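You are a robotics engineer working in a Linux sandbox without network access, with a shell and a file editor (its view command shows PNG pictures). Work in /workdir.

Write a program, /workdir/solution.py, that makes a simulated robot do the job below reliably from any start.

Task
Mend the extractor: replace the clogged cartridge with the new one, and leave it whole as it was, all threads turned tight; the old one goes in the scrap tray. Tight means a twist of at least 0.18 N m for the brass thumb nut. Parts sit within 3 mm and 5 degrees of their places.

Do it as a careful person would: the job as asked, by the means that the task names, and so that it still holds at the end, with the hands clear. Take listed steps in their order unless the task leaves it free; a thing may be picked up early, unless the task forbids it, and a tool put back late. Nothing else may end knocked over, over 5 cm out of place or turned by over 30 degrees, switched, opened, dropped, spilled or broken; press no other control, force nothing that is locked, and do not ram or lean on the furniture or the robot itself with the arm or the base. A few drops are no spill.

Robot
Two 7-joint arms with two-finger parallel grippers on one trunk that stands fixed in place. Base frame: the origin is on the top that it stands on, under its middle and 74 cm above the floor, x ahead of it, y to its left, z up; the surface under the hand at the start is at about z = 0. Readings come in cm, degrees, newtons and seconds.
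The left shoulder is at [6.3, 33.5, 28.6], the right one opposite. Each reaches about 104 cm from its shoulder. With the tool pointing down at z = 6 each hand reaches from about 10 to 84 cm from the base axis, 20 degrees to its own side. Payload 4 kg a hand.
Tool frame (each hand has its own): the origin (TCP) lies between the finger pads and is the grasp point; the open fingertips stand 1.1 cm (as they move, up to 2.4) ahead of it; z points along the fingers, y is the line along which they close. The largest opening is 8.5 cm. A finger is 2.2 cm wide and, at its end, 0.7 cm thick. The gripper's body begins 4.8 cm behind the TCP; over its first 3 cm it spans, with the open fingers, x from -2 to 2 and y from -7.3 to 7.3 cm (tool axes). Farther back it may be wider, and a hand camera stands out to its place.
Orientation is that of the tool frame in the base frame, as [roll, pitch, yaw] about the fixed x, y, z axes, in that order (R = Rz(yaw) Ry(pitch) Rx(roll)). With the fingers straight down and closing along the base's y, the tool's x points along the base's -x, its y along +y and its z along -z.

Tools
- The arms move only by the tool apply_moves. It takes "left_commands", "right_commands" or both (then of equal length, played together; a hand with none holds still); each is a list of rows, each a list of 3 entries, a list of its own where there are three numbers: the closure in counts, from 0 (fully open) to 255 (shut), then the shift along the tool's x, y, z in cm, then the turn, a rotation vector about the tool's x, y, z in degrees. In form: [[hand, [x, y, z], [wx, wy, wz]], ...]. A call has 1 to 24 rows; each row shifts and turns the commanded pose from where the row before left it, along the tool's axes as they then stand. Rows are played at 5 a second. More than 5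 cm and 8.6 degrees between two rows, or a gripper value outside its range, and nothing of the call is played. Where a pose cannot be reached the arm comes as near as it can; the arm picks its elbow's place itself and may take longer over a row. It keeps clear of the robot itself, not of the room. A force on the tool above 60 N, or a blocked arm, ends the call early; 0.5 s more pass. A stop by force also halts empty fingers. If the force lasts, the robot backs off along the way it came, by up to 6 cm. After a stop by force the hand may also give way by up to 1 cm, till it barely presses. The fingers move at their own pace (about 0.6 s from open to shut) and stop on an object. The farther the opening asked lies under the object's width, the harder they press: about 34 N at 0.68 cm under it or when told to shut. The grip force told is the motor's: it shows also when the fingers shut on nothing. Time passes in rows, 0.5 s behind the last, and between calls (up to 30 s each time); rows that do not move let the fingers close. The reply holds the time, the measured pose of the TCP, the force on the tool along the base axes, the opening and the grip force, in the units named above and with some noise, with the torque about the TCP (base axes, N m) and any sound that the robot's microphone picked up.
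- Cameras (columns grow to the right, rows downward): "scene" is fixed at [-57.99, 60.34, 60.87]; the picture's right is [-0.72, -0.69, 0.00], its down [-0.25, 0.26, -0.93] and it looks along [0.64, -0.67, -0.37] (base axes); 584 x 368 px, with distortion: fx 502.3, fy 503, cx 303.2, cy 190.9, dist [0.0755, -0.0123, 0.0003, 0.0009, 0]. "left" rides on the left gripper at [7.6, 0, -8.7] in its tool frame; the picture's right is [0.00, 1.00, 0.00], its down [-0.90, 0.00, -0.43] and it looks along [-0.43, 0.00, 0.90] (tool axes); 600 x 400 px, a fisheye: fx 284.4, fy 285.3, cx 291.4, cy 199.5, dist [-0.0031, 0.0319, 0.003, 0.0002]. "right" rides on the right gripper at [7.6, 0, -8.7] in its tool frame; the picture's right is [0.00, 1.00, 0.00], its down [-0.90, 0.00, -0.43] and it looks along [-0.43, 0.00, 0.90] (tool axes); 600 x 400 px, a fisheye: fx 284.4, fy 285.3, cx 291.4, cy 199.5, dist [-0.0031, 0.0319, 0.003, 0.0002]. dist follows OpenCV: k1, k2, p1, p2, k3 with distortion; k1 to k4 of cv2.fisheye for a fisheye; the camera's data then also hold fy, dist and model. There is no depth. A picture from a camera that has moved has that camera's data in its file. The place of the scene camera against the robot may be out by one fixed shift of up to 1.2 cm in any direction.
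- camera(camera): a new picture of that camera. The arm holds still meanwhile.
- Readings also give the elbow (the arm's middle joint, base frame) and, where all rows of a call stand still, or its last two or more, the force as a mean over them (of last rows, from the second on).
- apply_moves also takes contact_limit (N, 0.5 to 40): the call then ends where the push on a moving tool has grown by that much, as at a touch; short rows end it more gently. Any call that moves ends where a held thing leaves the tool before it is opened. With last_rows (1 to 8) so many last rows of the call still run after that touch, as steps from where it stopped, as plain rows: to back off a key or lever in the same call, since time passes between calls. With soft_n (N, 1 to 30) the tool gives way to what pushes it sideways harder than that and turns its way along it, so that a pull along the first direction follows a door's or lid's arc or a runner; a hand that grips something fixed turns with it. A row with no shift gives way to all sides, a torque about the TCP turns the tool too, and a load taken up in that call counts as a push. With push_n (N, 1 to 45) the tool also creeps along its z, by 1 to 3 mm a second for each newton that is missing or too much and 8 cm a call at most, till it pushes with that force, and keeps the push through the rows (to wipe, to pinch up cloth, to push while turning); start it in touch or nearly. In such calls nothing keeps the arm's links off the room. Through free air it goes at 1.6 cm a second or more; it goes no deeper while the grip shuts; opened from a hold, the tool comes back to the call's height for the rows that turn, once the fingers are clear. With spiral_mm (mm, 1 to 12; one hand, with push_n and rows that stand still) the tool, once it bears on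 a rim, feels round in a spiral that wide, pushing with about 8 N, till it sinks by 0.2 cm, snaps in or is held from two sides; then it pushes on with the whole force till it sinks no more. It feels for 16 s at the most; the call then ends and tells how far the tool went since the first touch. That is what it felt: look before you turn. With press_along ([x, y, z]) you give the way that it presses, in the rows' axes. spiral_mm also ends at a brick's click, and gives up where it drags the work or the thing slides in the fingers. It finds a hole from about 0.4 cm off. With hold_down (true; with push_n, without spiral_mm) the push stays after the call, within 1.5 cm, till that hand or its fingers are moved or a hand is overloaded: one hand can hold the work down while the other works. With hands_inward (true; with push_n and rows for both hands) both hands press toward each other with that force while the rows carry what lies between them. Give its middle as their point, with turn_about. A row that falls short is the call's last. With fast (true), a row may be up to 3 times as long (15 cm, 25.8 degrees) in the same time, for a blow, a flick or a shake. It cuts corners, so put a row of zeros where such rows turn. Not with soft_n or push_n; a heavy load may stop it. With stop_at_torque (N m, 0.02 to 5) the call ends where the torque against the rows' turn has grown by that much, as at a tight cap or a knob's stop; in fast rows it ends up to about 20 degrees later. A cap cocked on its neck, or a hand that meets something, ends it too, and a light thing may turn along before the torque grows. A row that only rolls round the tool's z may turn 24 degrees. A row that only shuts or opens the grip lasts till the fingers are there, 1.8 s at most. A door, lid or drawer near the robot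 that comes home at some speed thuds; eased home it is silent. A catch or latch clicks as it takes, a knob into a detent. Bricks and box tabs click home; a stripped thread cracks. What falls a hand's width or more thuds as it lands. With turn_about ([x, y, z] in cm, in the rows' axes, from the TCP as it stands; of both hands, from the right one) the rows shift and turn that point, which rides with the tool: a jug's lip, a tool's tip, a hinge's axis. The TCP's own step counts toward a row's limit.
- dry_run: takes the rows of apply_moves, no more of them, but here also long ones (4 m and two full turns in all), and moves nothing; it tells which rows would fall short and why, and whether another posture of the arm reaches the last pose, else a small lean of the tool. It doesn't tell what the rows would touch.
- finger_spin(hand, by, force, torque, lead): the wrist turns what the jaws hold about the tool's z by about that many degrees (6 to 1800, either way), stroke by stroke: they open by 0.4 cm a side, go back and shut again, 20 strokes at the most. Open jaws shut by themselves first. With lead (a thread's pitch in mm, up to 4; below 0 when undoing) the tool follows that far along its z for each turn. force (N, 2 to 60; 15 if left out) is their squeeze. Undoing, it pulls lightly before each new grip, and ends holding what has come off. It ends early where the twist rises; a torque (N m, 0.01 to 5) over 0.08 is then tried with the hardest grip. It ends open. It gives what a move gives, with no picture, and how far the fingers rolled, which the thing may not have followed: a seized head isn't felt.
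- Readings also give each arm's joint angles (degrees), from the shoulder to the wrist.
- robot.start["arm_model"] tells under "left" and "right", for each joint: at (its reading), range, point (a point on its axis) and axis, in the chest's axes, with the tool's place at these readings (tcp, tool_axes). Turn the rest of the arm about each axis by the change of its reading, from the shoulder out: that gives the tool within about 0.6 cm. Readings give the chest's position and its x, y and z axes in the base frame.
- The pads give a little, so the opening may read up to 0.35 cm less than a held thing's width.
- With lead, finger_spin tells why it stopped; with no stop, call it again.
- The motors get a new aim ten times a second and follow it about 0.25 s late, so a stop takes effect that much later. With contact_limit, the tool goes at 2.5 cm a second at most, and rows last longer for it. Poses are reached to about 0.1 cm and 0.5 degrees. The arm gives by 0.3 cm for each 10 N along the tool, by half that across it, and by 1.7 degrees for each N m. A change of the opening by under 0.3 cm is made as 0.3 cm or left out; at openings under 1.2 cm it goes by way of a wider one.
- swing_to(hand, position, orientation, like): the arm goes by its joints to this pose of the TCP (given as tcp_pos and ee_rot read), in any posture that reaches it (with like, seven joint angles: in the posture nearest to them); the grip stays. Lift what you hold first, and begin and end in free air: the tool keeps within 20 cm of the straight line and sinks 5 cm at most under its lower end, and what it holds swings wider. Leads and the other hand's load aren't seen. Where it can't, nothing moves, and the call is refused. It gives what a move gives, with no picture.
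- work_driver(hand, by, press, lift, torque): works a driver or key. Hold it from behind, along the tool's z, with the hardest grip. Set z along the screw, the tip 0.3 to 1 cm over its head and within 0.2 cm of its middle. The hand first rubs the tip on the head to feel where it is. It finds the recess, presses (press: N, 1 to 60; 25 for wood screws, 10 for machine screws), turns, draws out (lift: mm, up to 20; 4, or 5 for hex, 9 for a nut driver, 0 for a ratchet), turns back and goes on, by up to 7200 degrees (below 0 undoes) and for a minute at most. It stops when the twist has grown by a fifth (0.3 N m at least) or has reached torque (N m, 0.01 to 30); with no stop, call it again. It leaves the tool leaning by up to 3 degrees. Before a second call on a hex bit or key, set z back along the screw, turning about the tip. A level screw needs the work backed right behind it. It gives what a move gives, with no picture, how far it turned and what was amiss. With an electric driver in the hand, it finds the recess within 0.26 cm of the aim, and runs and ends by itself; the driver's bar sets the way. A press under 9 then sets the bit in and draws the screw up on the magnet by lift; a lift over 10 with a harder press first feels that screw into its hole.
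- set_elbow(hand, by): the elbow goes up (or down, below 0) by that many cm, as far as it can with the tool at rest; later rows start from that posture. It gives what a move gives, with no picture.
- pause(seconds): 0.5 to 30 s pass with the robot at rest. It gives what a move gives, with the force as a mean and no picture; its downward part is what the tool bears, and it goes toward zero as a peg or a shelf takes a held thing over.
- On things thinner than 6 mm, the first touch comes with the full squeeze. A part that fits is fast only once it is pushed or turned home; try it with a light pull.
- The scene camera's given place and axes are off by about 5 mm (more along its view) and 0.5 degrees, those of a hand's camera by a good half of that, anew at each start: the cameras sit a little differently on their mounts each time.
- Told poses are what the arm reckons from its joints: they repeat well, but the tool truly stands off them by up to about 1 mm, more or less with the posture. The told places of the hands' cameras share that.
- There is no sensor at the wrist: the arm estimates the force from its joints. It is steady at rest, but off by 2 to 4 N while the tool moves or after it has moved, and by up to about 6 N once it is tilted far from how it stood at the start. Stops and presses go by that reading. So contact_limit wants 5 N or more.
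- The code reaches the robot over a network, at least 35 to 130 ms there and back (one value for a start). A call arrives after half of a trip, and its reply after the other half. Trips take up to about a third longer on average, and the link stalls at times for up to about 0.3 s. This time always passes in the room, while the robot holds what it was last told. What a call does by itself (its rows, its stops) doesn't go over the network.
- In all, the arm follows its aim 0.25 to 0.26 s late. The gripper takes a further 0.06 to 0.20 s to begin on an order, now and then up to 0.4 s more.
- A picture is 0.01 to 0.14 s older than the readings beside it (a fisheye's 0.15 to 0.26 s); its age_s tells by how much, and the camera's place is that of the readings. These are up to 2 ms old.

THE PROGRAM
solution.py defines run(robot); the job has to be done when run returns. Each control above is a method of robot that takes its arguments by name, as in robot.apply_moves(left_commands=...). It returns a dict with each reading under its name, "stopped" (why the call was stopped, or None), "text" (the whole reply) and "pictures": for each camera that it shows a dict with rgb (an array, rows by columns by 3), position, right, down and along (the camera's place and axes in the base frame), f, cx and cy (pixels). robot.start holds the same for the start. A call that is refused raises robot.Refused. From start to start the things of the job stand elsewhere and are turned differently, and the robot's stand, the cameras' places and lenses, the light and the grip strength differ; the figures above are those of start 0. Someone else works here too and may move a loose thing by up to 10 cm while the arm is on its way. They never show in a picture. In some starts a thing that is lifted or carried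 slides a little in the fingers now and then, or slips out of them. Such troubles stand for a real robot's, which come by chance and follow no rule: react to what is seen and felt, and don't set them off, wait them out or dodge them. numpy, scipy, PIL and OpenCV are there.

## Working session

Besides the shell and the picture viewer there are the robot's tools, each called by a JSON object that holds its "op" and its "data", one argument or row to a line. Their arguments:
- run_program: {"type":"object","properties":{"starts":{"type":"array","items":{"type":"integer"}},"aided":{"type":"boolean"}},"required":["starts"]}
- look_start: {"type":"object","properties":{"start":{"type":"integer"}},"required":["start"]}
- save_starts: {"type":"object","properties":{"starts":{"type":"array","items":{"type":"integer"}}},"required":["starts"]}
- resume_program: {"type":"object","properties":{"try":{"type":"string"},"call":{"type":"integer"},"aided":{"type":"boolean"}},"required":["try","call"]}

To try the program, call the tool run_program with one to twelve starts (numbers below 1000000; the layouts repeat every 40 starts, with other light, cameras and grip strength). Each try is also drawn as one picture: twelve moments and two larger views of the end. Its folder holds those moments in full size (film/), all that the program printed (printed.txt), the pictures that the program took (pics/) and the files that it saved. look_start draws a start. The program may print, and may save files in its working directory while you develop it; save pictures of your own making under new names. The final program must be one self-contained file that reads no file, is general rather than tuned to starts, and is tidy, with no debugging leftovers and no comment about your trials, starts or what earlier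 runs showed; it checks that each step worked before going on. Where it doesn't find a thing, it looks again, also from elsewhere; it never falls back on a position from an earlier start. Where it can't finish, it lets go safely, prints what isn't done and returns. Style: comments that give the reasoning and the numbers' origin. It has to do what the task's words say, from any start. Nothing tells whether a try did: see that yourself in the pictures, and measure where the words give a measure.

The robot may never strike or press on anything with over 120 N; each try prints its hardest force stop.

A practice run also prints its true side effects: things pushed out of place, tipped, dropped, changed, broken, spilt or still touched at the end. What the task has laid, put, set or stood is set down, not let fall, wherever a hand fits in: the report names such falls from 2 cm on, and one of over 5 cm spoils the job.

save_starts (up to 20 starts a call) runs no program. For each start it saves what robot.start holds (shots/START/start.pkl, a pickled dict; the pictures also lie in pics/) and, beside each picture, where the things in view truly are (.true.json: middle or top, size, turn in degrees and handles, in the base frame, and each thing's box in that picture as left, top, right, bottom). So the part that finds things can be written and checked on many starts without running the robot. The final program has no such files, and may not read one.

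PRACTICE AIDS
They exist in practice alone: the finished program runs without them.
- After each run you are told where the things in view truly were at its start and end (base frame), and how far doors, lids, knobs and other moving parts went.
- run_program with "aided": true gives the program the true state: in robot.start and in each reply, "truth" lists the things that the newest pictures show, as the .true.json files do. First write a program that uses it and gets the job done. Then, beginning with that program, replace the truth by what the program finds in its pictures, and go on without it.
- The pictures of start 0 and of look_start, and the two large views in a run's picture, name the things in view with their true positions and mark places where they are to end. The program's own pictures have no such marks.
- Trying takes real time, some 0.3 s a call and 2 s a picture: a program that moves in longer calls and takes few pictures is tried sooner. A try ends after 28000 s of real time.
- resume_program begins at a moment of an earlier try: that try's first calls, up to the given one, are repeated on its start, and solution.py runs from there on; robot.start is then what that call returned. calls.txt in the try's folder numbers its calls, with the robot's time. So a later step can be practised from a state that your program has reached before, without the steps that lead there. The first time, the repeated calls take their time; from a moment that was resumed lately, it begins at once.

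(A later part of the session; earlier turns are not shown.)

{"op": "run_program", "data": {
  "starts": [10,14,16,18,20,21,23,27,28,31,32,34],
  "aided": true
}}

```text
start 10: the program ran to its end; ended at 1534 s after 942 calls; force stops 0; side effects: none; picture: runs/028_start10/film.png
truly, at the start (base frame, cm): new cartridge middle [34.7, 11.0, 1.5], turned -130.0 degrees; blue prefilter middle [35.0, -30.0, 4.5], turned -90.0 degrees; black grille middle [35.0, -30.0, 6.9], turned -90.0 degrees; brass thumb nut middle [35.0, -20.8, 7.0], turned -90.0 degrees; brass thumb nut middle [35.0, -39.2, 7.0], turned -90.0 degrees; scrap tray top [23.5, -55.6, 0.4], turned -99.0 degrees; red paint jar middle [55.0, 6.0, 5.1], turned -74.0 degrees; orange paint jar middle [73.0, 3.0, 5.1], turned -110.0 degrees; scrap tray middle [23.5, -55.6, 1.5], turned -99.0 degrees; leaflet middle [68.4, -29.5, 13.3], turned -88.0 degrees; green paint jar middle [43.0, -90.0, 5.1], turned -79.0 degrees; blue paint jar middle [73.0, -61.0, 5.1], turned -106.0 degrees; dried pour middle [68.0, 25.0, 0.9], turned -95.0 degrees; purple paint jar middle [45.0, 31.0, 5.1], turned -100.0 degrees; yellow paint jar middle [28.0, -92.0, 5.1], turned -85.0 degrees; dried pour middle [64.0, -82.0, 0.9], turned -93.0 degrees
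truly, at the end (base frame, cm): new cartridge middle [35.0, -30.0, 1.9], turned 179.0 degrees; blue prefilter middle [35.0, -30.0, 4.5], turned -91.0 degrees; black grille middle [35.0, -30.1, 6.9], turned -90.0 degrees; brass thumb nut middle [35.0, -20.8, 6.9], turned -146.0 degrees; brass thumb nut middle [35.0, -39.2, 6.9], turned -92.0 degrees; clogged cartridge middle [23.5, -55.7, 1.9], turned -150.0 degrees; scrap tray top [23.5, -55.6, 0.4], turned -99.0 degrees; blue paint jar middle [29.0, 32.0, 5.1], turned -102.0 degrees; purple paint jar middle [45.0, 31.0, 5.1], turned -100.0 degrees; scrap tray middle [23.5, -55.6, 1.5], turned -99.0 degrees; leaflet middle [68.4, -29.5, 13.3], turned -88.0 degrees
[533] the first nut slipped out of the fingers
[535] searching for the first nut
[730] the first nut bears a twist of 0.49 N m
[920] the second nut bears a twist of 0.54 N m
cpu 36

start 14: the program ran to its end; ended at 1721 s after 1104 calls; force stops 0; side effects: none; picture: runs/028_start14/film.png
truly, at the start (base frame, cm): new cartridge middle [30.6, 53.5, 1.5], turned -114.0 degrees; blue prefilter middle [35.0, 15.0, 4.5], turned -90.0 degrees; black grille middle [35.0, 15.0, 6.9], turned -90.0 degrees; brass thumb nut middle [35.0, 24.2, 7.0], turned -90.0 degrees; brass thumb nut middle [35.0, 5.8, 7.0], turned -90.0 degrees; scrap tray top [37.1, -25.3, 0.4], turned -126.0 degrees; red paint jar middle [55.0, 51.0, 5.1], turned -74.0 degrees; leaflet middle [56.4, 16.1, 13.3], turned -93.0 degrees; purple paint jar middle [45.0, 76.0, 5.1], turned -100.0 degrees; orange paint jar middle [73.0, 48.0, 5.1], turned -110.0 degrees; dried pour middle [68.0, 70.0, 0.9], turned -95.0 degrees; blue paint jar middle [29.0,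 77.0, 5.1], turned -102.0 degrees; scrap tray middle [37.1, -25.3, 1.5], turned -126.0 degrees
truly, at the end (base frame, cm): blue prefilter middle [35.0, 14.9, 4.5], turned -60.0 degrees; black grille middle [35.0, 15.0, 6.9], turned -90.0 degrees; brass thumb nut middle [35.0, 24.2, 6.9], turned -161.0 degrees; brass thumb nut middle [35.0, 5.8, 6.9], turned -135.0 degrees; clogged cartridge middle [36.1, -25.5, 1.9], turned -121.0 degrees; scrap tray top [37.1, -25.3, 0.4], turned -126.0 degrees; yellow paint jar middle [28.0, -47.0, 5.1], turned -85.0 degrees; green paint jar middle [43.0, -45.0, 5.1], turned -79.0 degrees; leaflet middle [56.4, 16.1, 13.3], turned -93.0 degrees; red paint jar middle [55.0, 51.0, 5.1], turned -74.0 degrees; scrap tray middle [37.1, -25.3, 1.5], turned -126.0 degrees
[439] the new cartridge slipped out of the fingers
[441] searching for the new cartridge
[497] searching for the prefilter
[557] the prefilter slipped out of the fingers
[559] searching for the prefilter
[686] the left hand bears on something
[693] the first nut finds nothing level to rest on
cpu 50

start 16: the program ran to its end; ended at 1472 s after 916 calls; force stops 0; side effects: none; picture: runs/028_start16/film.png
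truly, at the start (base frame, cm): new cartridge middle [22.5, 3.1, 1.5], turned -49.0 degrees; blue prefilter middle [30.0, -25.0, 4.5], turned -90.0 degrees; black grille middle [30.0, -25.0, 6.9], turned -90.0 degrees; brass thumb nut middle [30.0, -15.8, 7.0], turned -90.0 degrees; brass thumb nut middle [30.0, -34.2, 7.0], turned -90.0 degrees; scrap tray top [19.6, -51.2, 0.4], turned -86.0 degrees; leaflet middle [52.4, -26.6, 13.3], turned -82.0 degrees; red paint jar middle [50.0, 11.0, 5.1], turned -74.0 degrees; scrap tray middle [19.6, -51.2, 1.5], turned -86.0 degrees; blue paint jar middle [68.0, -56.0, 5.1], turned -106.0 degrees
truly, at the end (base frame, cm): new cartridge middle [30.0, -25.0, 1.9], turned -56.0 degrees; blue prefilter middle [30.0, -25.0, 4.5], turned -91.0 degrees; black grille middle [30.1, -25.1, 6.9], turned -90.0 degrees; brass thumb nut middle [30.0, -15.8, 6.9], turned -161.0 degrees; brass thumb nut middle [30.0, -34.2, 6.9], turned -162.0 degrees; clogged cartridge middle [19.5, -50.4, 1.9], turned -161.0 degrees; scrap tray top [19.6, -51.2, 0.4], turned -86.0 degrees; blue paint jar middle [24.0, 37.0, 5.1], turned -102.0 degrees; purple paint jar middle [40.0, 36.0, 5.1], turned -100.0 degrees; leaflet middle [52.4, -26.6, 13.3], turned -82.0 degrees; scrap tray middle [19.6, -51.2, 1.5], turned -86.0 degrees
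[703] the first nut bears a twist of 0.37 N m
[894] the second nut bears a twist of 0.35 N m
cpu 30

start 18: the program ran to its end; ended at 1586 s after 983 calls; force stops 0; side effects: none; picture: runs/028_start18/film.png
truly, at the start (base frame, cm): new cartridge middle [18.3, 5.5, 1.5], turned -26.0 degrees; blue prefilter middle [30.0, -25.0, 4.5], turned -90.0 degrees; black grille middle [30.0, -25.0, 6.9], turned -90.0 degrees; brass thumb nut middle [30.0, -15.8, 7.0], turned -90.0 degrees; brass thumb nut middle [30.0, -34.2, 7.0], turned -90.0 degrees; scrap tray top [11.0, -60.7, 0.4], turned -121.0 degrees; red paint jar middle [50.0, 11.0, 5.1], turned -74.0 degrees; leaflet middle [57.0, -27.0, 13.3], turned -79.0 degrees; orange paint jar middle [68.0, 8.0, 5.1], turned -110.0 degrees; blue paint jar middle [68.0, -56.0, 5.1], turned -106.0 degrees
truly, at the end (base frame, cm): blue prefilter middle [30.0, -25.1, 4.5], turned -74.0 degrees; black grille middle [30.0, -25.0, 6.9], turned -90.0 degrees; brass thumb nut middle [30.0, -15.8, 6.9], turned -158.0 degrees; brass thumb nut middle [30.0, -34.2, 6.9], turned -75.0 degrees; clogged cartridge middle [10.4, -60.8, 1.9], turned 170.0 degrees; scrap tray top [11.0, -60.7, 0.4], turned -121.0 degrees; purple paint jar middle [40.0, 36.0, 5.1], turned -100.0 degrees; blue paint jar middle [24.0, 37.0, 5.1], turned -102.0 degrees; leaflet middle [57.0, -27.0, 13.3], turned -79.0 degrees; red paint jar middle [50.0, 11.0, 5.1], turned -74.0 degrees
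[433] the new cartridge slipped out of the fingers
[435] searching for the new cartridge
[543] the grille slipped out of the fingers
[545] searching for the grille
[774] the first nut bears a twist of 0.41 N m
[961] the second nut bears a twist of 0.36 N m
cpu 39

start 20: the program ran to its end; ended at 1611 s after 1003 calls; force stops 0; side effects: none; picture: runs/028_start20/film.png
truly, at the start (base frame, cm): new cartridge middle [23.0, 63.5, 1.5], turned -85.0 degrees; blue prefilter middle [35.0, 20.0, 4.5], turned -90.0 degrees; black grille middle [35.0, 20.0, 6.9], turned -90.0 degrees; brass thumb nut middle [35.0, 29.2, 7.0], turned -90.0 degrees; brass thumb nut middle [35.0, 10.8, 7.0], turned -90.0 degrees; scrap tray top [21.8, -17.8, 0.4], turned -115.0 degrees; red paint jar middle [55.0, 56.0, 5.1], turned -74.0 degrees; purple paint jar middle [45.0, 81.0, 5.1], turned -100.0 degrees; orange paint jar middle [73.0, 53.0, 5.1], turned -110.0 degrees; scrap tray middle [21.8, -17.8, 1.5], turned -115.0 degrees; blue paint jar middle [29.0, 82.0, 5.1], turned -102.0 degrees; leaflet middle [65.9, 24.2, 13.3], turned -83.0 degrees; dried pour middle [68.0, 75.0, 0.9], turned -95.0 degrees; blue paint jar middle [73.0, -11.0, 5.1], turned -106.0 degrees
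truly, at the end (base frame, cm): blue prefilter middle [35.0, 20.0, 4.5], turned -88.0 degrees; black grille middle [35.1, 20.0, 6.9], turned -90.0 degrees; brass thumb nut middle [35.0, 29.2, 6.9], turned -159.0 degrees; brass thumb nut middle [35.0, 10.8, 6.9], turned -100.0 degrees; clogged cartridge middle [21.0, -17.6, 1.9], turned -140.0 degrees; scrap tray top [21.8, -17.8, 0.4], turned -115.0 degrees; yellow paint jar middle [28.0, -42.0, 5.1], turned -85.0 degrees; green paint jar middle [43.0, -40.0, 5.1], turned -79.0 degrees; leaflet middle [65.9, 24.2, 13.3], turned -83.0 degrees; red paint jar middle [55.0, 56.0, 5.1], turned -74.0 degrees; scrap tray middle [21.8, -17.8, 1.5], turned -115.0 degrees
[458] the prefilter slipped out of the fingers
[460] searching for the prefilter
[530] the grille slipped out of the fingers
[532] searching for the grille
[561] the grille is no longer where it was
[563] searching for the grille
[792] the first nut bears a twist of 0.42 N m
cpu 45

start 21: the program ran to its end; ended at 1574 s after 899 calls; force stops 0; side effects: none; picture: runs/028_start21/film.png
truly, at the start (base frame, cm): new cartridge middle [23.3, 48.7, 1.5], turned -67.0 degrees; blue prefilter middle [30.0, 25.0, 4.5], turned -90.0 degrees; black grille middle [30.0, 25.0, 6.9], turned -90.0 degrees; brass thumb nut middle [30.0, 34.2, 7.0], turned -90.0 degrees; brass thumb nut middle [30.0, 15.8, 7.0], turned -90.0 degrees; scrap tray top [14.7, -12.0, 0.4], turned -88.0 degrees; red paint jar middle [50.0, 61.0, 5.1], turned -74.0 degrees; leaflet middle [60.2, 27.1, 13.3], turned -95.0 degrees; orange paint jar middle [68.0, 58.0, 5.1], turned -110.0 degrees; blue paint jar middle [68.0, -6.0, 5.1], turned -106.0 degrees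; scrap tray middle [14.7, -12.0, 1.5], turned -88.0 degrees
truly, at the end (base frame, cm): blue prefilter middle [30.0, 25.0, 4.5], turned -90.0 degrees; black grille middle [30.1, 25.0, 6.9], turned -90.0 degrees; brass thumb nut middle [30.0, 34.2, 6.9], turned -109.0 degrees; brass thumb nut middle [30.0, 15.8, 6.9], turned -103.0 degrees; clogged cartridge middle [13.7, -13.1, 1.9], turned -152.0 degrees; scrap tray top [14.7, -12.0, 0.4], turned -88.0 degrees; green paint jar middle [38.0, -35.0, 5.1], turned -79.0 degrees; yellow paint jar middle [23.0, -37.0, 5.1], turned -85.0 degrees; leaflet middle [60.2, 27.1, 13.3], turned -95.0 degrees; scrap tray middle [14.7, -12.0, 1.5], turned -88.0 degrees; dried pour middle [59.0, -27.0, 0.9], turned -93.0 degrees; red paint jar middle [50.0, 61.0, 5.1], turned -74.0 degrees
[689] the first nut bears a twist of 0.62 N m
[877] the second nut bears a twist of 0.47 N m
cpu 30

start 23: the program ran to its end; ended at 1614 s after 937 calls; force stops 0; side effects: none; picture: runs/028_start23/film.png
truly, at the start (base frame, cm): new cartridge middle [24.9, 38.2, 1.5], turned 139.0 degrees; blue prefilter middle [25.0, 10.0, 4.5], turned -90.0 degrees; black grille middle [25.0, 10.0, 6.9], turned -90.0 degrees; brass thumb nut middle [25.0, 19.2, 7.0], turned -90.0 degrees; brass thumb nut middle [25.0, 0.8, 7.0], turned -90.0 degrees; scrap tray top [25.1, -27.1, 0.4], turned -104.0 degrees; leaflet middle [52.2, 7.0, 13.3], turned -89.0 degrees; red paint jar middle [45.0, 46.0, 5.1], turned -74.0 degrees; orange paint jar middle [63.0, 43.0, 5.1], turned -110.0 degrees; blue paint jar middle [63.0, -21.0, 5.1], turned -106.0 degrees; scrap tray middle [25.1, -27.1, 1.5], turned -104.0 degrees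; dried pour middle [58.0, 65.0, 0.9], turned -95.0 degrees; purple paint jar middle [35.0, 71.0, 5.1], turned -100.0 degrees
truly, at the end (base frame, cm): blue prefilter middle [25.0, 10.0, 4.5], turned -90.0 degrees; black grille middle [25.0, 10.0, 6.9], turned 90.0 degrees; brass thumb nut middle [25.0, 19.2, 6.9], turned -177.0 degrees; brass thumb nut middle [25.0, 0.8, 6.9], turned -173.0 degrees; clogged cartridge middle [24.9, -27.9, 1.9], turned -113.0 degrees; scrap tray top [25.1, -27.1, 0.4], turned -104.0 degrees; yellow paint jar middle [18.0, -52.0, 5.1], turned -85.0 degrees; green paint jar middle [33.0, -50.0, 5.1], turned -79.0 degrees; red paint jar middle [45.0, 46.0, 5.1], turned -74.0 degrees; leaflet middle [52.2, 7.0, 13.3], turned -89.0 degrees; orange paint jar middle [63.0, 43.0, 5.1], turned -110.0 degrees
[721] the first nut bears a twist of 0.62 N m
[911] the second nut bears a twist of 0.53 N m
cpu 31

start 27: the program ran to its end; ended at 1472 s after 890 calls; force stops 0; side effects: none; picture: runs/028_start27/film.png
truly, at the start (base frame, cm): new cartridge middle [29.3, 8.0, 1.5], turned 56.0 degrees; blue prefilter middle [35.0, -30.0, 4.5], turned -90.0 degrees; black grille middle [35.0, -30.0, 6.9], turned -90.0 degrees; brass thumb nut middle [35.0, -20.8, 7.0], turned -90.0 degrees; brass thumb nut middle [35.0, -39.2, 7.0], turned -90.0 degrees; scrap tray top [20.3, -63.5, 0.4], turned -118.0 degrees; red paint jar middle [55.0, 6.0, 5.1], turned -74.0 degrees; leaflet middle [62.9, -26.5, 13.3], turned -80.0 degrees; orange paint jar middle [73.0, 3.0, 5.1], turned -110.0 degrees; blue paint jar middle [73.0, -61.0, 5.1], turned -106.0 degrees
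truly, at the end (base frame, cm): new cartridge middle [35.1, -30.0, 1.9], turned 2.0 degrees; blue prefilter middle [35.0, -30.0, 4.5], turned -90.0 degrees; black grille middle [35.0, -30.1, 6.9], turned -90.0 degrees; brass thumb nut middle [35.0, -20.8, 6.9], turned -172.0 degrees; brass thumb nut middle [35.0, -39.2, 6.9], turned -163.0 degrees; clogged cartridge middle [20.2, -63.5, 1.9], turned -161.0 degrees; scrap tray top [20.3, -63.5, 0.4], turned -118.0 degrees; blue paint jar middle [29.0, 32.0, 5.1], turned -102.0 degrees; purple paint jar middle [45.0, 31.0, 5.1], turned -100.0 degrees; leaflet middle [62.9, -26.5, 13.3], turned -80.0 degrees
[684] the first nut bears a twist of 0.42 N m
[868] the second nut bears a twist of 0.43 N m
cpu 30

start 28: the program ran to its end; ended at 958 s after 545 calls; force stops 1, the hardest at 60 N; side effects: none; picture: runs/028_start28/film.png
truly, at the start (base frame, cm): new cartridge middle [17.2, 56.5, 1.5], turned 83.0 degrees; blue prefilter middle [25.0, 25.0, 4.5], turned -90.0 degrees; black grille middle [25.0, 25.0, 6.9], turned -90.0 degrees; brass thumb nut middle [25.0, 34.2, 7.0], turned -90.0 degrees; brass thumb nut middle [25.0, 15.8, 7.0], turned -90.0 degrees; scrap tray top [18.9, -15.4, 0.4], turned -122.0 degrees; red paint jar middle [45.0, 61.0, 5.1], turned -74.0 degrees; leaflet middle [54.9, 26.5, 13.3], turned -108.0 degrees; blue paint jar middle [63.0, -6.0, 5.1], turned -106.0 degrees; orange paint jar middle [63.0, 58.0, 5.1], turned -110.0 degrees; scrap tray middle [18.9, -15.4, 1.5], turned -122.0 degrees
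truly, at the end (base frame, cm): new cartridge middle [17.2, 56.5, 1.5], turned 83.0 degrees; blue prefilter middle [44.0, -3.9, 1.1], turned -125.0 degrees; black grille middle [24.5, 2.0, 1.2], turned -28.0 degrees; brass thumb nut middle [8.0, 16.9, 0.8], turned -145.0 degrees; brass thumb nut middle [29.1, 12.5, 0.8], turned -64.0 degrees; clogged cartridge middle [33.4, -22.0, 1.5], turned -110.0 degrees; scrap tray top [18.9, -15.4, 0.4], turned -122.0 degrees; green paint jar middle [33.0, -35.0, 5.1], turned -79.0 degrees; yellow paint jar middle [18.0, -37.0, 5.1], turned -85.0 degrees; leaflet middle [54.9, 26.5, 13.3], turned -108.0 degrees; scrap tray middle [18.9, -15.4, 1.5], turned -122.0 degrees; dried pour middle [54.0, -27.0, 0.9], turned -93.0 degrees; red paint jar middle [45.0, 61.0, 5.1], turned -74.0 degrees; blue paint jar middle [63.0, -6.0, 5.1], turned -106.0 degrees
[435] the right arm was held up: it fell short of a pose
[440] the right arm was held up: it fell short of a pose
[445] the right arm was held up: it fell short of a pose
[450] the right arm was held up: it fell short of a pose
[455] the right arm was held up: it fell short of a pose
[460] the right arm was held up: it fell short of a pose
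[465] the right arm was held up: it fell short of a pose
[540] Stopped: the old cartridge can't be put in the scrap tray. Not done: put the old cartridge
cpu 19

start 31: the program ran to its end; ended at 1527 s after 945 calls; force stops 0; side effects: none; picture: runs/028_start31/film.png
truly, at the start (base frame, cm): new cartridge middle [19.3, 11.6, 1.5], turned 90.0 degrees; blue prefilter middle [30.0, -25.0, 4.5], turned -90.0 degrees; black grille middle [30.0, -25.0, 6.9], turned -90.0 degrees; brass thumb nut middle [30.0, -15.8, 7.0], turned -90.0 degrees; brass thumb nut middle [30.0, -34.2, 7.0], turned -90.0 degrees; scrap tray top [27.9, -58.4, 0.4], turned -81.0 degrees; leaflet middle [62.8, -21.1, 13.3], turned -88.0 degrees; red paint jar middle [50.0, 11.0, 5.1], turned -74.0 degrees; scrap tray middle [27.9, -58.4, 1.5], turned -81.0 degrees; orange paint jar middle [68.0, 8.0, 5.1], turned -110.0 degrees; green paint jar middle [38.0, -85.0, 5.1], turned -79.0 degrees; blue paint jar middle [68.0, -56.0, 5.1], turned -106.0 degrees; dried pour middle [59.0, -77.0, 0.9], turned -93.0 degrees; yellow paint jar middle [23.0, -87.0, 5.1], turned -85.0 degrees
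truly, at the end (base frame, cm): new cartridge middle [30.0, -25.1, 1.9], turned 35.0 degrees; blue prefilter middle [30.0, -25.0, 4.5], turned -122.0 degrees; black grille middle [30.1, -25.1, 6.9], turned -90.0 degrees; brass thumb nut middle [30.0, -15.8, 6.9], turned -159.0 degrees; brass thumb nut middle [30.0, -34.2, 6.9], turned -141.0 degrees; clogged cartridge middle [28.4, -56.9, 1.9], turned -156.0 degrees; scrap tray top [27.9, -58.4, 0.4], turned -81.0 degrees; blue paint jar middle [24.0, 37.0, 5.1], turned -102.0 degrees; purple paint jar middle [40.0, 36.0, 5.1], turned -100.0 degrees; leaflet middle [62.8, -21.1, 13.3], turned -88.0 degrees; scrap tray middle [27.9, -58.4, 1.5], turned -81.0 degrees
[468] the prefilter is no longer where it was
[470] searching for the prefilter
[738] the first nut bears a twist of 0.37 N m
[923] the second nut bears a twist of 0.28 N m
cpu 35

start 32: the program ran to its end; ended at 1595 s after 980 calls; force stops 0; side effects: none; picture: runs/028_start32/film.png
truly, at the start (base frame, cm): new cartridge middle [22.6, 1.5, 1.5], turned -89.0 degrees; blue prefilter middle [30.0, -25.0, 4.5], turned -90.0 degrees; black grille middle [30.0, -25.0, 6.9], turned -90.0 degrees; brass thumb nut middle [30.0, -15.8, 7.0], turned -90.0 degrees; brass thumb nut middle [30.0, -34.2, 7.0], turned -90.0 degrees; scrap tray top [19.8, -61.5, 0.4], turned -104.0 degrees; leaflet middle [58.5, -22.0, 13.3], turned -83.0 degrees; red paint jar middle [50.0, 11.0, 5.1], turned -74.0 degrees; orange paint jar middle [68.0, 8.0, 5.1], turned -110.0 degrees; green paint jar middle [38.0, -85.0, 5.1], turned -79.0 degrees; scrap tray middle [19.8, -61.5, 1.5], turned -104.0 degrees; blue paint jar middle [68.0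, -56.0, 5.1], turned -106.0 degrees; dried pour middle [59.0, -77.0, 0.9], turned -93.0 degrees; yellow paint jar middle [23.0, -87.0, 5.1], turned -85.0 degrees
truly, at the end (base frame, cm): blue prefilter middle [30.0, -25.1, 4.5], turned -77.0 degrees; black grille middle [30.1, -25.1, 6.9], turned -90.0 degrees; brass thumb nut middle [30.0, -15.8, 6.9], turned -162.0 degrees; brass thumb nut middle [30.0, -34.2, 6.9], turned -115.0 degrees; clogged cartridge middle [20.5, -61.6, 1.9], turned -172.0 degrees; scrap tray top [19.8, -61.5, 0.4], turned -104.0 degrees; purple paint jar middle [40.0, 36.0, 5.1], turned -100.0 degrees; blue paint jar middle [24.0, 37.0, 5.1], turned -102.0 degrees; leaflet middle [58.5, -22.0, 13.3], turned -83.0 degrees; red paint jar middle [50.0, 11.0, 5.1], turned -74.0 degrees
[436] the new cartridge is no longer where it was
[438] searching for the new cartridge
[545] the grille slipped out of the fingers
[547] searching for the grille
[772] the first nut bears a twist of 0.47 N m
[958] the second nut bears a twist of 0.46 N m
cpu 40

start 34: the program ran to its end; ended at 1521 s after 888 calls; force stops 0; side effects: none; picture: runs/028_start34/film.png
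truly, at the start (base frame, cm): new cartridge middle [20.8, 13.3, 1.5], turned 48.0 degrees; blue prefilter middle [35.0, -30.0, 4.5], turned -90.0 degrees; black grille middle [35.0, -30.0, 6.9], turned -90.0 degrees; brass thumb nut middle [35.0, -20.8, 7.0], turned -90.0 degrees; brass thumb nut middle [35.0, -39.2, 7.0], turned -90.0 degrees; scrap tray top [22.3, -68.8, 0.4], turned -88.0 degrees; red paint jar middle [55.0, 6.0, 5.1], turned -74.0 degrees; leaflet middle [60.0, -28.9, 13.3], turned -72.0 degrees; orange paint jar middle [73.0, 3.0, 5.1], turned -110.0 degrees; scrap tray middle [22.3, -68.8, 1.5], turned -88.0 degrees
truly, at the end (base frame, cm): new cartridge middle [35.0, -30.0, 1.9], turned -19.0 degrees; blue prefilter middle [35.1, -30.0, 4.5], turned -92.0 degrees; black grille middle [35.1, -30.0, 6.9], turned -90.0 degrees; brass thumb nut middle [35.0, -20.8, 6.9], turned -175.0 degrees; brass thumb nut middle [35.0, -39.2, 6.9], turned -165.0 degrees; clogged cartridge middle [22.3, -68.3, 1.9], turned -162.0 degrees; scrap tray top [22.3, -68.8, 0.4], turned -88.0 degrees; blue paint jar middle [29.0, 32.0, 5.1], turned -102.0 degrees; purple paint jar middle [45.0, 31.0, 5.1], turned -100.0 degrees; leaflet middle [60.0, -28.9, 13.3], turned -72.0 degrees
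[674] the first nut bears a twist of 0.41 N m
[866] the second nut bears a twist of 0.41 N m
cpu 30
```

```bash
cd /workdir && python3 dev/att.py 0: runs/028_start28 | cut -c1-200; awk '$1+0>=385 && $1+0<=441 || /^#/ && 0' runs/028_start28/log.txt | cut -c1-330; grep -n "60 N" runs/028_start28/log.txt | head -1 | cut -c1-400
```

```text
== runs/028_start28
 !done: find things
48 first  t0/0 @25.0,15.8,7.0 e0.1 pick l-42.1,0. aside
183 first  t0/0 @29.1,12.5,0.8 e0.1 !done: put first nut on table
208 second t0/0 @25.0,34.2,7.0 e0.2 pick r74.1,-2. aside
339 second t0/0 @8.0,16.9,0.8 e0.1 !done: put second nut on table
343 grille t0/0 @25.0,25.0,6.9 e0.2 pick r0,0 aside
367 grille t0/0 @24.5,2.0,1.2 e0.1 !done: put grille on table
371 prefil t0/0 @25.0,25.0,4.5 e0.1 pick r71.8,0. aside
398 prefil t0/0 @44.0,-3.9,1.1 e0.1 !done: put prefilter on table
402 old ca t0/0 @25.0,25.0,1.9 e0.1 pick r71.7,8. aside
432 old ca t0/0 @33.4,-22.0,1.5 e0.2 pick l-33.6,0. !right arm was held up: it fell short !right arm was held up: it fell short !right arm was held up: it fell short !right arm was held up: it fell sh
  385 r apply n16 c255  t652 [25.78  5.41  9.34 62.5   0.    0.1 ] F [-0.7, -1.3, -0.9] Mz 0.02 w 1.96 33.6 el64 q567 5 41 -5 
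  386 r apply n16 c255  t656 [43.88 -4.08  7.15 37.2  -0.3  -0.2 ] F [-0.6, -0.2, -3.2] Mz 0.01 w 1.96 33.6 el61 q567 1 42 -1 
  387 r apply n1 c255 ['contact_limit'] t656 [43.99 -3.95  7.02 37.2   0.1   0.2 ] F [-0.5, -0.8, -2.9] Mz 0.02 w 1.96 33.8 el61 q567 0 42 -0 
  388 r apply n1 c255  t657 [44.   -3.96  7.04 37.2   0.    0.1 ] F [-0.5, -0.8, -3.0] Mz 0.02 w 1.96 34.2 el61 q567 0 42 -0 
  389 LOOK right
  390 r apply n8 c255 ['contact_limit'] t660 [43.98 -3.97  4.1  37.2   0.1   0.1 ] F [0.2, -1.9, -2.5] Mz 0.03 w 1.96 33.9 el60 q567 0 38 -0 
  391 r apply n11 c255 ['contact_limit'] t662 [44.04 -3.96  3.24 37.2   0.    0.1 ] F [0.1, -1.4, -0.4] Mz 0.18 w 1.96 33.9 el59 q567 0 37 -0 ["stopped in row 9 (right hand): the force on the tool changed by as much as was asked; the commanded pose now lies on the row's line, as far along as t"]
  392 r apply n1 c130  t663 [44.04 -3.97  3.23 37.2   0.    0.1 ] F [0.3, -1.3, -0.9] Mz 0.17 w 4.11 0.1 el59 q567 0 37 -0 
  393 r apply n4 c130  t664 [43.98 -3.99  6.28 37.2   0.    0.1 ] F [-1.6, -1.6, -2.5] Mz -0.1 w 4.11 0.1 el61 q567 0 41 -0 
  394 r apply n20 c130 ['contact_limit'] t669 [43.96 -3.97 15.89 37.2   0.    0.1 ] F [-0.3, -1.7, -2.3] Mz -0.11 w 4.11 0.1 el65 q567 1 56 -0 
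  395 r apply n1 c130  t670 [44.1  -4.01 15.95 37.2   0.1   0.1 ] F [-0.6, -2.1, -2.4] Mz -0.2 w 4.11 0.0 el64 q567 1 56 -0 
  396 r apply n1 c130 ['contact_limit'] t671 [44.11 -4.01 15.95 37.2  -0.3  -0.3 ] F [-0.7, -1.9, -2.5] Mz -0.14 w 4.11 0.0 el65 q567 1 55 -1 
  397 r apply n1 c130  t671 [44.09 -4.   15.97 37.2  -0.3  -0.3 ] F [-0.8, -1.9, -2.5] Mz -0.13 w 4.11 0.1 el65 q567 1 55 -1 
  398 LOOK right
  399 r apply n16 c130  t676 [25.   24.84 16.69 71.9  -0.1   0.1 ] F [-0.2, -1.9, -1.6] Mz 0.02 w 4.11 0.0 el57 q567 9 73 -5 
  400 r apply n1 c130 ['contact_limit'] t677 [24.99 24.97 16.33 71.9   0.    0.1 ] F [-0.5, -2.9, -1.6] Mz 0.01 w 4.11 0.1 el57 q567 9 72 -5 
  401 r apply n1 c130  t678 [24.99 24.96 16.36 71.9  -0.1   0.1 ] F [-0.5, -3.0, -1.6] Mz 0.01 w 4.11 0.1 el57 q567 9 72 -5 
  402 LOOK right
  403 r apply n2 c130  t679 [25.32 25.8  15.39 71.8   8.3   0.1 ] F [-1.0, -2.0, -1.0] Mz -0.06 w 4.11 0.0 el51 q567 9 89 -4 
  404 r apply n13 c130 ['contact_limit'] t682 [25.53 25.78  9.32 71.8   7.8   0.1 ] F [-1.5, -2.9, 0.9] Mz 0.07 w 4.11 0.0 el50 q567 9 80 -4 
  405 r apply n1 c130  t683 [25.52 25.8   9.35 71.8   7.8   0.1 ] F [-1.5, -3.0, 0.9] Mz 0.07 w 4.11 0.0 el50 q567 9 80 -4 
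  406 LOOK right
  407 r apply n1 c130  t684 [25.38 25.84  9.2  71.8   8.1  -0.4 ] F [-1.6, -3.1, 0.8] Mz 0.05 w 4.11 0.0 el49 q567 9 80 -4 
  408 r apply n17 c130 ['contact_limit'] t688 [25.15 25.14  4.34 71.7   8.1  -0.3 ] F [-1.1, -2.3, -0.2] Mz 0.17 w 4.11 0.0 el48 q567 10 73 -5 
  409 r apply n1 c130  t689 [25.21 25.13  4.37 71.8   7.6   0.3 ] F [-1.3, -2.0, -1.0] Mz 0.12 w 4.11 0.1 el48 q567 9 72 -5 
  410 r apply n1 c255  t690 [25.22 25.13  4.37 71.8   7.6   0.3 ] F [-1.3, -2.0, -1.0] Mz 0.12 w 1.96 33.8 el48 q567 9 72 -5 
  411 r apply n16 c255 ['contact_limit'] t694 [25.25 25.2  10.53 71.8   7.6   0.3 ] F [-0.4, -2.1, -3.0] Mz -0.1 w 1.96 34.0 el51 q567 9 80 -4 
  412 r apply n1 c255  t695 [25.26 25.2  10.49 71.8   7.6   0.3 ] F [-0.3, -2.1, -2.9] Mz -0.11 w 1.96 33.4 el51 q567 9 80 -4 
  413 LOOK right
  414 r apply n1 c255 ['contact_limit'] t696 [25.25 25.17 10.93 71.8   7.6   0.3 ] F [-0.4, -2.0, -2.9] Mz -0.1 w 1.96 33.6 el51 q567 9 80 -4 
  415 r apply n15 c255  t700 [21.84  3.98  8.19 66.8   7.6   0.6 ] F [-0.6, -0.7, -2.8] Mz 0.01 w 1.96 33.9 el63 q567 7 48 -6 
  416 r apply n14 c255  t703 [ 18.51 -15.8    8.33  53.3    7.     0.7 ] F [-1.1, 0.0, -2.6] Mz -0.01 w 1.96 33.8 el68 q567 4 28 -5 
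  417 r apply n1 c255 ['contact_limit'] t704 [ 18.74 -15.81   8.31  53.4    7.     0.7 ] F [-1.5, -0.9, -2.7] Mz -0.01 w 1.96 34.0 el68 q567 4 28 -4 
  418 r apply n1 c255  t705 [ 18.73 -15.82   8.31  53.4    7.     0.7 ] F [-1.6, -0.9, -2.7] Mz -0.01 w 1.96 33.8 el68 q567 4 28 -4 
  419 LOOK right
  420 r apply n12 c255  t708 [ 33.5  -22.07  10.97  51.5    6.7   -0.2 ] F [-1.6, -1.4, -2.6] Mz 0.03 w 1.96 33.7 el68 q567 8 40 20 
  421 r apply n7 c255 ['contact_limit'] t710 [ 33.44 -21.97   7.96  52.     6.8   -0.1 ] F [-0.5, -2.1, -2.2] Mz 0.15 w 1.96 33.7 el67 q567 9 34 19 
  422 r apply n1 c255  t711 [ 33.45 -21.97   7.98  52.     6.7   -0.1 ] F [-0.6, -2.1, -2.3] Mz 0.13 w 1.96 33.7 el67 q567 9 34 19 
  423 LOOK right
  424 r apply n8 c255 ['contact_limit'] t714 [ 33.42 -21.95   4.96  52.     6.8   -0.1 ] F [0.4, -1.5, -1.3] Mz 0.15 w 1.96 33.5 el65 q567 10 28 18 
  425 r apply n11 c255 ['contact_limit'] t716 [ 33.5  -21.92   3.94  52.1    6.9    0.1 ] F [-0.3, -2.4, -0.8] Mz 0.14 w 1.96 33.9 el64 q567 10 26 17 ["stopped in row 11 (right hand): the force on the tool changed by as much as was asked; the commanded pose now lies on the row's line, as far along as "]
  426 r apply n1 c130  t717 [ 33.5  -21.92   3.93  52.1    6.9    0.1 ] F [-0.3, -2.2, -1.2] Mz 0.14 w 4.17 0.1 el64 q567 10 26 17 
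  427 r apply n3 c130  t718 [ 33.42 -21.96   6.92  52.1    6.9    0.1 ] F [-1.0, -0.2, -3.6] Mz 0.05 w 4.17 0.0 el66 q567 9 32 18 
  428 r apply n18 c130 ['contact_limit'] t723 [ 33.43 -21.97  15.67  52.1    6.9    0.1 ] F [-0.1, -1.8, -2.8] Mz -0.09 w 4.17 0.0 el69 q567 6 50 22 
  429 r apply n5 c130  t724 [ 33.37 -22.22  16.01  21.1   -0.2   -0.2 ] F [-0.9, -2.5, -1.4] Mz -0.06 w 4.17 0.0 el70 q567 1 43 -1 
  430 r apply n1 c130 ['contact_limit'] t725 [ 33.38 -22.29  16.02  21.6    0.3    0.1 ] F [-0.3, -2.0, -1.4] Mz -0.01 w 4.17 0.0 el70 q567 0 43 0 
  431 r apply n1 c130  t726 [ 33.39 -22.27  16.02  21.7    0.3    0.  ] F [-0.3, -2.2, -1.5] Mz -0.02 w 4.17 0.1 el70 q567 0 43 0 
  432 LOOK right
  433 r apply n5 c130  t728 [ 33.31 -22.36  32.98  21.6    0.2    0.  ] F [-0.8, -1.7, -1.8] Mz -0.16 w 4.17 0.0 el71 q567 -0 78 1 
  434 r apply n13 c130  t731 [ 25.66 -48.89  34.05 -40.    -2.7   -5.7 ] F [10.5, 41.5, -23.3] Mz 1.82 w 4.17 0.0 el70 q567 10 79 -15 
  435 r apply n24 c130  t736 [ 33.34 -22.3   33.07  21.6    0.4    0.  ] F [-0.9, -2.9, -2.2] Mz 0.01 w 4.17 0.0 el71 q567 -0 78 1 
  436 l apply n1 c130  t738 [12.71 58.14 35.01 75.1   0.4   0.1 ] F [-0.5, 0.2, -1.0] Mz -0.18 w 4.17 0.1 el69 q567 12 84 -17 
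  437 l apply n4 c130  t739 [12.73 58.06 37.99 75.1   0.3   0.1 ] F [0.7, -1.6, -0.2] Mz -0.21 w 4.17 0.0 el69 q567 12 90 -17 
  438 r apply n1 c130  t740 [ 33.36 -22.31  33.07  21.6    0.5    0.  ] F [-0.4, -2.4, -2.6] Mz -0.02 w 4.17 0.1 el71 q567 0 78 0 
  439 r apply n13 c130  t743 [ 25.59 -49.01  34.01 -39.6   -3.3   -5.6 ] F [11.5, 45.6, -22.2] Mz 1.91 w 4.17 0.0 el70 q567 10 79 -15 
  440 r apply n24 c130  t749 [ 33.28 -22.25  33.1   21.6    0.4   -0.3 ] F [-0.7, -2.1, -1.0] Mz 0.05 w 4.17 0.0 el71 q567 0 78 0 
  441 l apply n1 c130  t749 [12.73 58.07 37.98 75.1   0.3   0.1 ] F [1.0, -1.6, 0.1] Mz -0.17 w 4.17 0.0 el69 q567 12 90 -17 
658:  470 r apply n13 c130  t812 [ 25.54 -47.51  34.73 -36.3    0.    -0.2 ] F [-0.1, -1.2, -1.8] Mz 0.02 w 4.17 0.1 el70 q567 5 82 -7 ['stops so far: 1, the hardest at 60 N', 'stopped in row 13 (right hand): the force on the tool passed its limit at 60 N (the readings are from after the stop); the commanded pose is now the m']
```

```bash
cd /workdir && python3 dev/att.py -8: runs/028_start14 | cut -c1-200; n=$(grep -n "^  672 " runs/028_start14/log.txt | head -1| cut -d: -f1); sed -n "$n,+52p" runs/028_start14/log.txt | cut -c1-210
```

```text
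== runs/028_start14
584 prefil t0/0 @27.9,35.3,1.1 e0.0 pick r72.2,-2. insert
616 prefil t0/0 @35.0,14.9,4.5 e0.1 !done: put prefilter in its place
623 grille t0/0 @26.0,-6.9,1.2 e0.1 pick l0,0 insert
657 grille t0/0 @35.0,15.0,6.9 e0.2 !done: put grille in its place
661 first  t0/0 @18.5,4.9,0.8 e0.1 pick l-65.9,0. insert !left hand bears on something aside !first nut finds nothing level to res
721 first  t0/0 @20.0,5.1,0.8 e0.1 pick r69.8,0. insert !first nut bears a twist of 0.31 N m !done: put first nut in its place
912 second t0/0 @41.0,47.0,0.8 e0.1 pick l21.8,0. insert !second nut bears a twist of 0.36 N m !done: put second nut in its place
1102 old ca t0/0 @36.1,-25.5,1.9 e0.1 !done: see that old cartridge is stil
  672 l apply n1 c255  t1038 [ 18.57   4.85   2.83 -65.9    0.1    0.  ] F [0.9, -0.6, 1.2] Mz 0.01 w 2.56 29.7 el64 q567 8 16 -8 
  673 l apply n2 c255 ['contact_limit'] t1040 [ 18.55   4.88   3.53 -65.9    0.1    0.  ] F [-0.5, -1.0, 0.4] Mz -0.12 w 2.5 23.4 el64 q567 8 17 -8 
  674 l apply n1 c255  t1040 [ 18.56   4.88   3.54 -65.9    0.2   -0.  ] F [-0.5, -1.0, 1.1] Mz -0.12 w 2.5 30.1 el64 q567 8 17 -8 
  675 LOOK left
    fit NUT track [ 18.45   5.03   0.71 -67.7    0.1   -0.  ] share 0.26 moved [-0.1   0.13  0.    0.    0.    0.  ] 
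    climb NUT track [ 18.7    4.59   0.71 -67.7    0.1   -0.  ] score 0.83
    fit NUT track [ 18.75   4.45   0.71 -67.7    0.1   -0.  ] share 0.78 moved [ 0.06 -0.14 -0.    0.    0.    0.  ] 
    fit NUT track [ 18.75   4.45   0.71 -67.7    0.1   -0.  ] share 0.78 moved [ 0.06 -0.14 -0.    0.    0.    0.  ] 
   = load first nut G [ 0.48  0.   -2.83 -1.8  -0.1   0.  ] P [ 18.75   4.45   0.71 -67.7    0.1   -0.  ] TRUE [18.5, 4.9, 0.8] y-88.0 t0 ERR [ 0.25 -0.45  0.66]
# insert first nut
  676 l apply n7 c255 ['contact_limit'] t1042 [ 18.54   4.87   6.61 -65.9    0.1    0.  ] F [-0.2, -0.6, -0.9] Mz -0.18 w 2.5 30.2 el66 q567 7 24 -7 
  677 l apply n12 c255  t1045 [ 34.79   6.1   11.26 -43.4    0.     0.  ] F [1.2, -1.3, -2.0] Mz -0.05 w 2.5 30.2 el66 q567 2 40 -1 
  678 l apply n1 c255 ['contact_limit'] t1046 [ 34.81   6.02  11.21 -42.9    0.     0.1 ] F [1.8, -1.1, -1.7] Mz -0.08 w 2.5 29.5 el66 q567 2 40 -2 
  679 l apply n1 c255  t1047 [ 34.81   6.03  11.22 -42.9    0.     0.1 ] F [1.7, -1.2, -1.7] Mz -0.08 w 2.5 30.0 el66 q567 2 40 -2 
  680 LOOK left
    fit NUT track [ 35.12   5.74   8.39 -44.7   -0.1    0.1 ] share 0.72 moved [-0.04  0.03 -0.    0.    0.    0.  ] 
    climb NUT track [ 35.12   5.75   8.39 -44.7   -0.1    0.1 ] score 0.83
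    fit NUT track [ 35.12   5.74   8.39 -44.7   -0.1    0.1 ] share 0.72 moved [-0.   -0.01 -0.   -0.   -0.    0.  ] 
    fit NUT track [ 35.12   5.74   8.39 -44.7   -0.1    0.1 ] share 0.72 moved [-0.   -0.01 -0.   -0.   -0.    0.  ] 
   = load first nut G [ 0.43 -0.   -2.83 -1.8  -0.1   0.  ] P [ 35.12   5.74   8.39 -44.7   -0.1    0.1 ] TRUE [34.7, 6.1, 8.5] y-65.0 t0 ERR [ 0.42 -0.36  0.64]
    fit WHOLE_EXTRACTOR sight_extractor [ 35.09  14.98   0.   -90.09   0.     0.  ] share 1.00 moved [-0.05  0.08  0.   -0.02  0.    0.  ] 
  681 l apply n1 c255  t1048 [ 34.77   6.02  10.93 -42.8   -0.2    0.1 ] F [2.9, -0.9, 3.1] Mz -0.01 w 2.5 29.8 el66 q567 2 40 -2 
  682 l apply n1 c255  t1049 [ 34.79   6.02  10.93 -43.4    0.2   -0.2 ] F [1.5, -1.0, 5.3] Mz -0.06 w 2.5 29.7 el66 q567 2 40 -1 
  683 l apply n1 c255  t1050 [ 34.8    6.02  10.93 -43.4    0.2   -0.2 ] F [1.0, -0.5, 7.2] Mz -0.07 w 2.5 30.5 el66 q567 2 40 -1 
  684 l apply n1 c255  t1050 [ 34.76   6.01  10.93 -42.9   -0.2    0.2 ] F [-1.0, -0.6, 10.1] Mz -0.04 w 2.5 30.0 el66 q567 2 40 -2 
  685 l apply n1 c255  t1051 [ 34.79   6.02  10.93 -42.9    0.1   -0.1 ] F [-0.1, -1.8, 11.5] Mz 0.02 w 2.5 30.0 el66 q567 2 40 -1 
  686 l apply n1 c255  t1052 [ 34.79   6.02  10.93 -42.9    0.    -0.1 ] F [-0.8, -1.5, 13.7] Mz 0.02 w 2.5 29.8 el66 q567 2 40 -1 
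>>> the left hand bears on something
# let_go
  687 l apply n7 c255 ['contact_limit'] t1054 [ 34.71   6.19  13.2  -42.9    0.4   -0.1 ] F [2.4, 1.4, -0.2] Mz 0.01 w 2.5 29.6 el67 q567 1 44 -1 
# put_aside first nut on the table
   = grasp left [0 0]
   = grasp left [-1.9  0. ]
  688 l apply n11 c255  t1058 [ 19.93   5.09   6.53 -63.9    0.3    0.3 ] F [-0.1, -1.7, 0.9] Mz 0.03 w 2.5 29.4 el66 q567 8 24 -8 
  689 l apply n1 c255 ['contact_limit'] t1058 [ 20.04   5.     6.65 -63.2   -0.2   -0.3 ] F [-0.8, -0.9, 1.0] Mz -0.04 w 2.5 29.6 el66 q567 7 24 -7 
  690 l apply n1 c255  t1059 [ 20.03   5.01   6.64 -63.3   -0.2   -0.2 ] F [-0.8, -0.9, 0.8] Mz -0.05 w 2.5 29.3 el66 q567 8 24 -7 
  691 LOOK left
    fit NUT track [ 20.23   4.61   3.81 -65.1   -0.31  -0.19] share 0.67 moved [ 0.02 -0.   -0.    0.    0.    0.  ] 
    climb NUT track [ 20.22   4.61   3.81 -65.1   -0.31  -0.19] score 0.71
    fit NUT track [ 20.23   4.61   3.81 -65.1   -0.31  -0.19] share 0.67 moved [ 0.02 -0.   -0.    0.    0.    0.  ] 
    fit NUT track [ 20.23   4.61   3.81 -65.1   -0.31  -0.19] share 0.67 moved [ 0.02 -0.   -0.    0.    0.    0.  ] 
   = load first nut G [ 0.44  0.01 -2.83 -1.8  -0.1   0.  ] P [ 20.23   4.61   3.81 -65.1   -0.31  -0.19] TRUE [20.0, 5.1, 3.8] y-85.0 t1 ERR [ 0.23 -0.49  0.76]
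# set_down 0
  692 l apply n8 c255 ['contact_limit'] t1062 [ 20.11   5.07   3.6  -63.3   -0.2   -0.2 ] F [0.8, -1.7, -1.3] Mz -0.08 w 2.5 29.7 el64 q567 9 17 -8 
  693 l apply n11 c255 ['contact_limit'] t1063 [ 20.03   5.02   3.53 -63.3   -0.2   -0.2 ] F [0.7, -1.1, -0.3] Mz -0.07 w 2.5 29.5 el64 q567 9 17 -8 ["stopped in row 4 (left hand): the force on the tool changed
>>> the first nut finds nothing level to rest on
  694 l apply n5 c255 ['contact_limit'] t1064 [ 20.03   5.02   3.52 -63.3   -0.2   -0.2 ] F [1.3, -1.8, -0.3] Mz -0.06 w 2.43 29.4 el64 q567 9 17 -8 ["stopped in row 3 (left hand): the force on the tool changed
  695 l apply n1 c130  t1065 [ 20.03   5.02   3.52 -63.3   -0.2   -0.2 ] F [1.4, -1.6, -0.7] Mz -0.06 w 4.19 0.0 el64 q567 9 17 -8 
  696 l apply n11 c130  t1068 [ 20.06   5.03  14.04 -63.3   -0.3   -0.2 ] F [2.3, -1.1, -0.6] Mz -0.22 w 4.19 0.1 el69 q567 4 40 -4 
# locate first nut
>>> searching for the first nut
  697 l apply n6 c130 ['contact_limit'] t1070 [ 20.09   5.02  16.47 -63.3   -0.2   -0.2 ] F [2.0, -0.7, -0.7] Mz -0.1 w 4.19 0.1 el70 q567 3 45 -3 
  698 l apply n8 c130  t1072 [  20.18    4.66   17.   -123.5     0.2     0.  ] F [2.2, -0.9, -0.9] Mz 0.02 w 4.19 0.0 el70 q567 8 47 52 
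```

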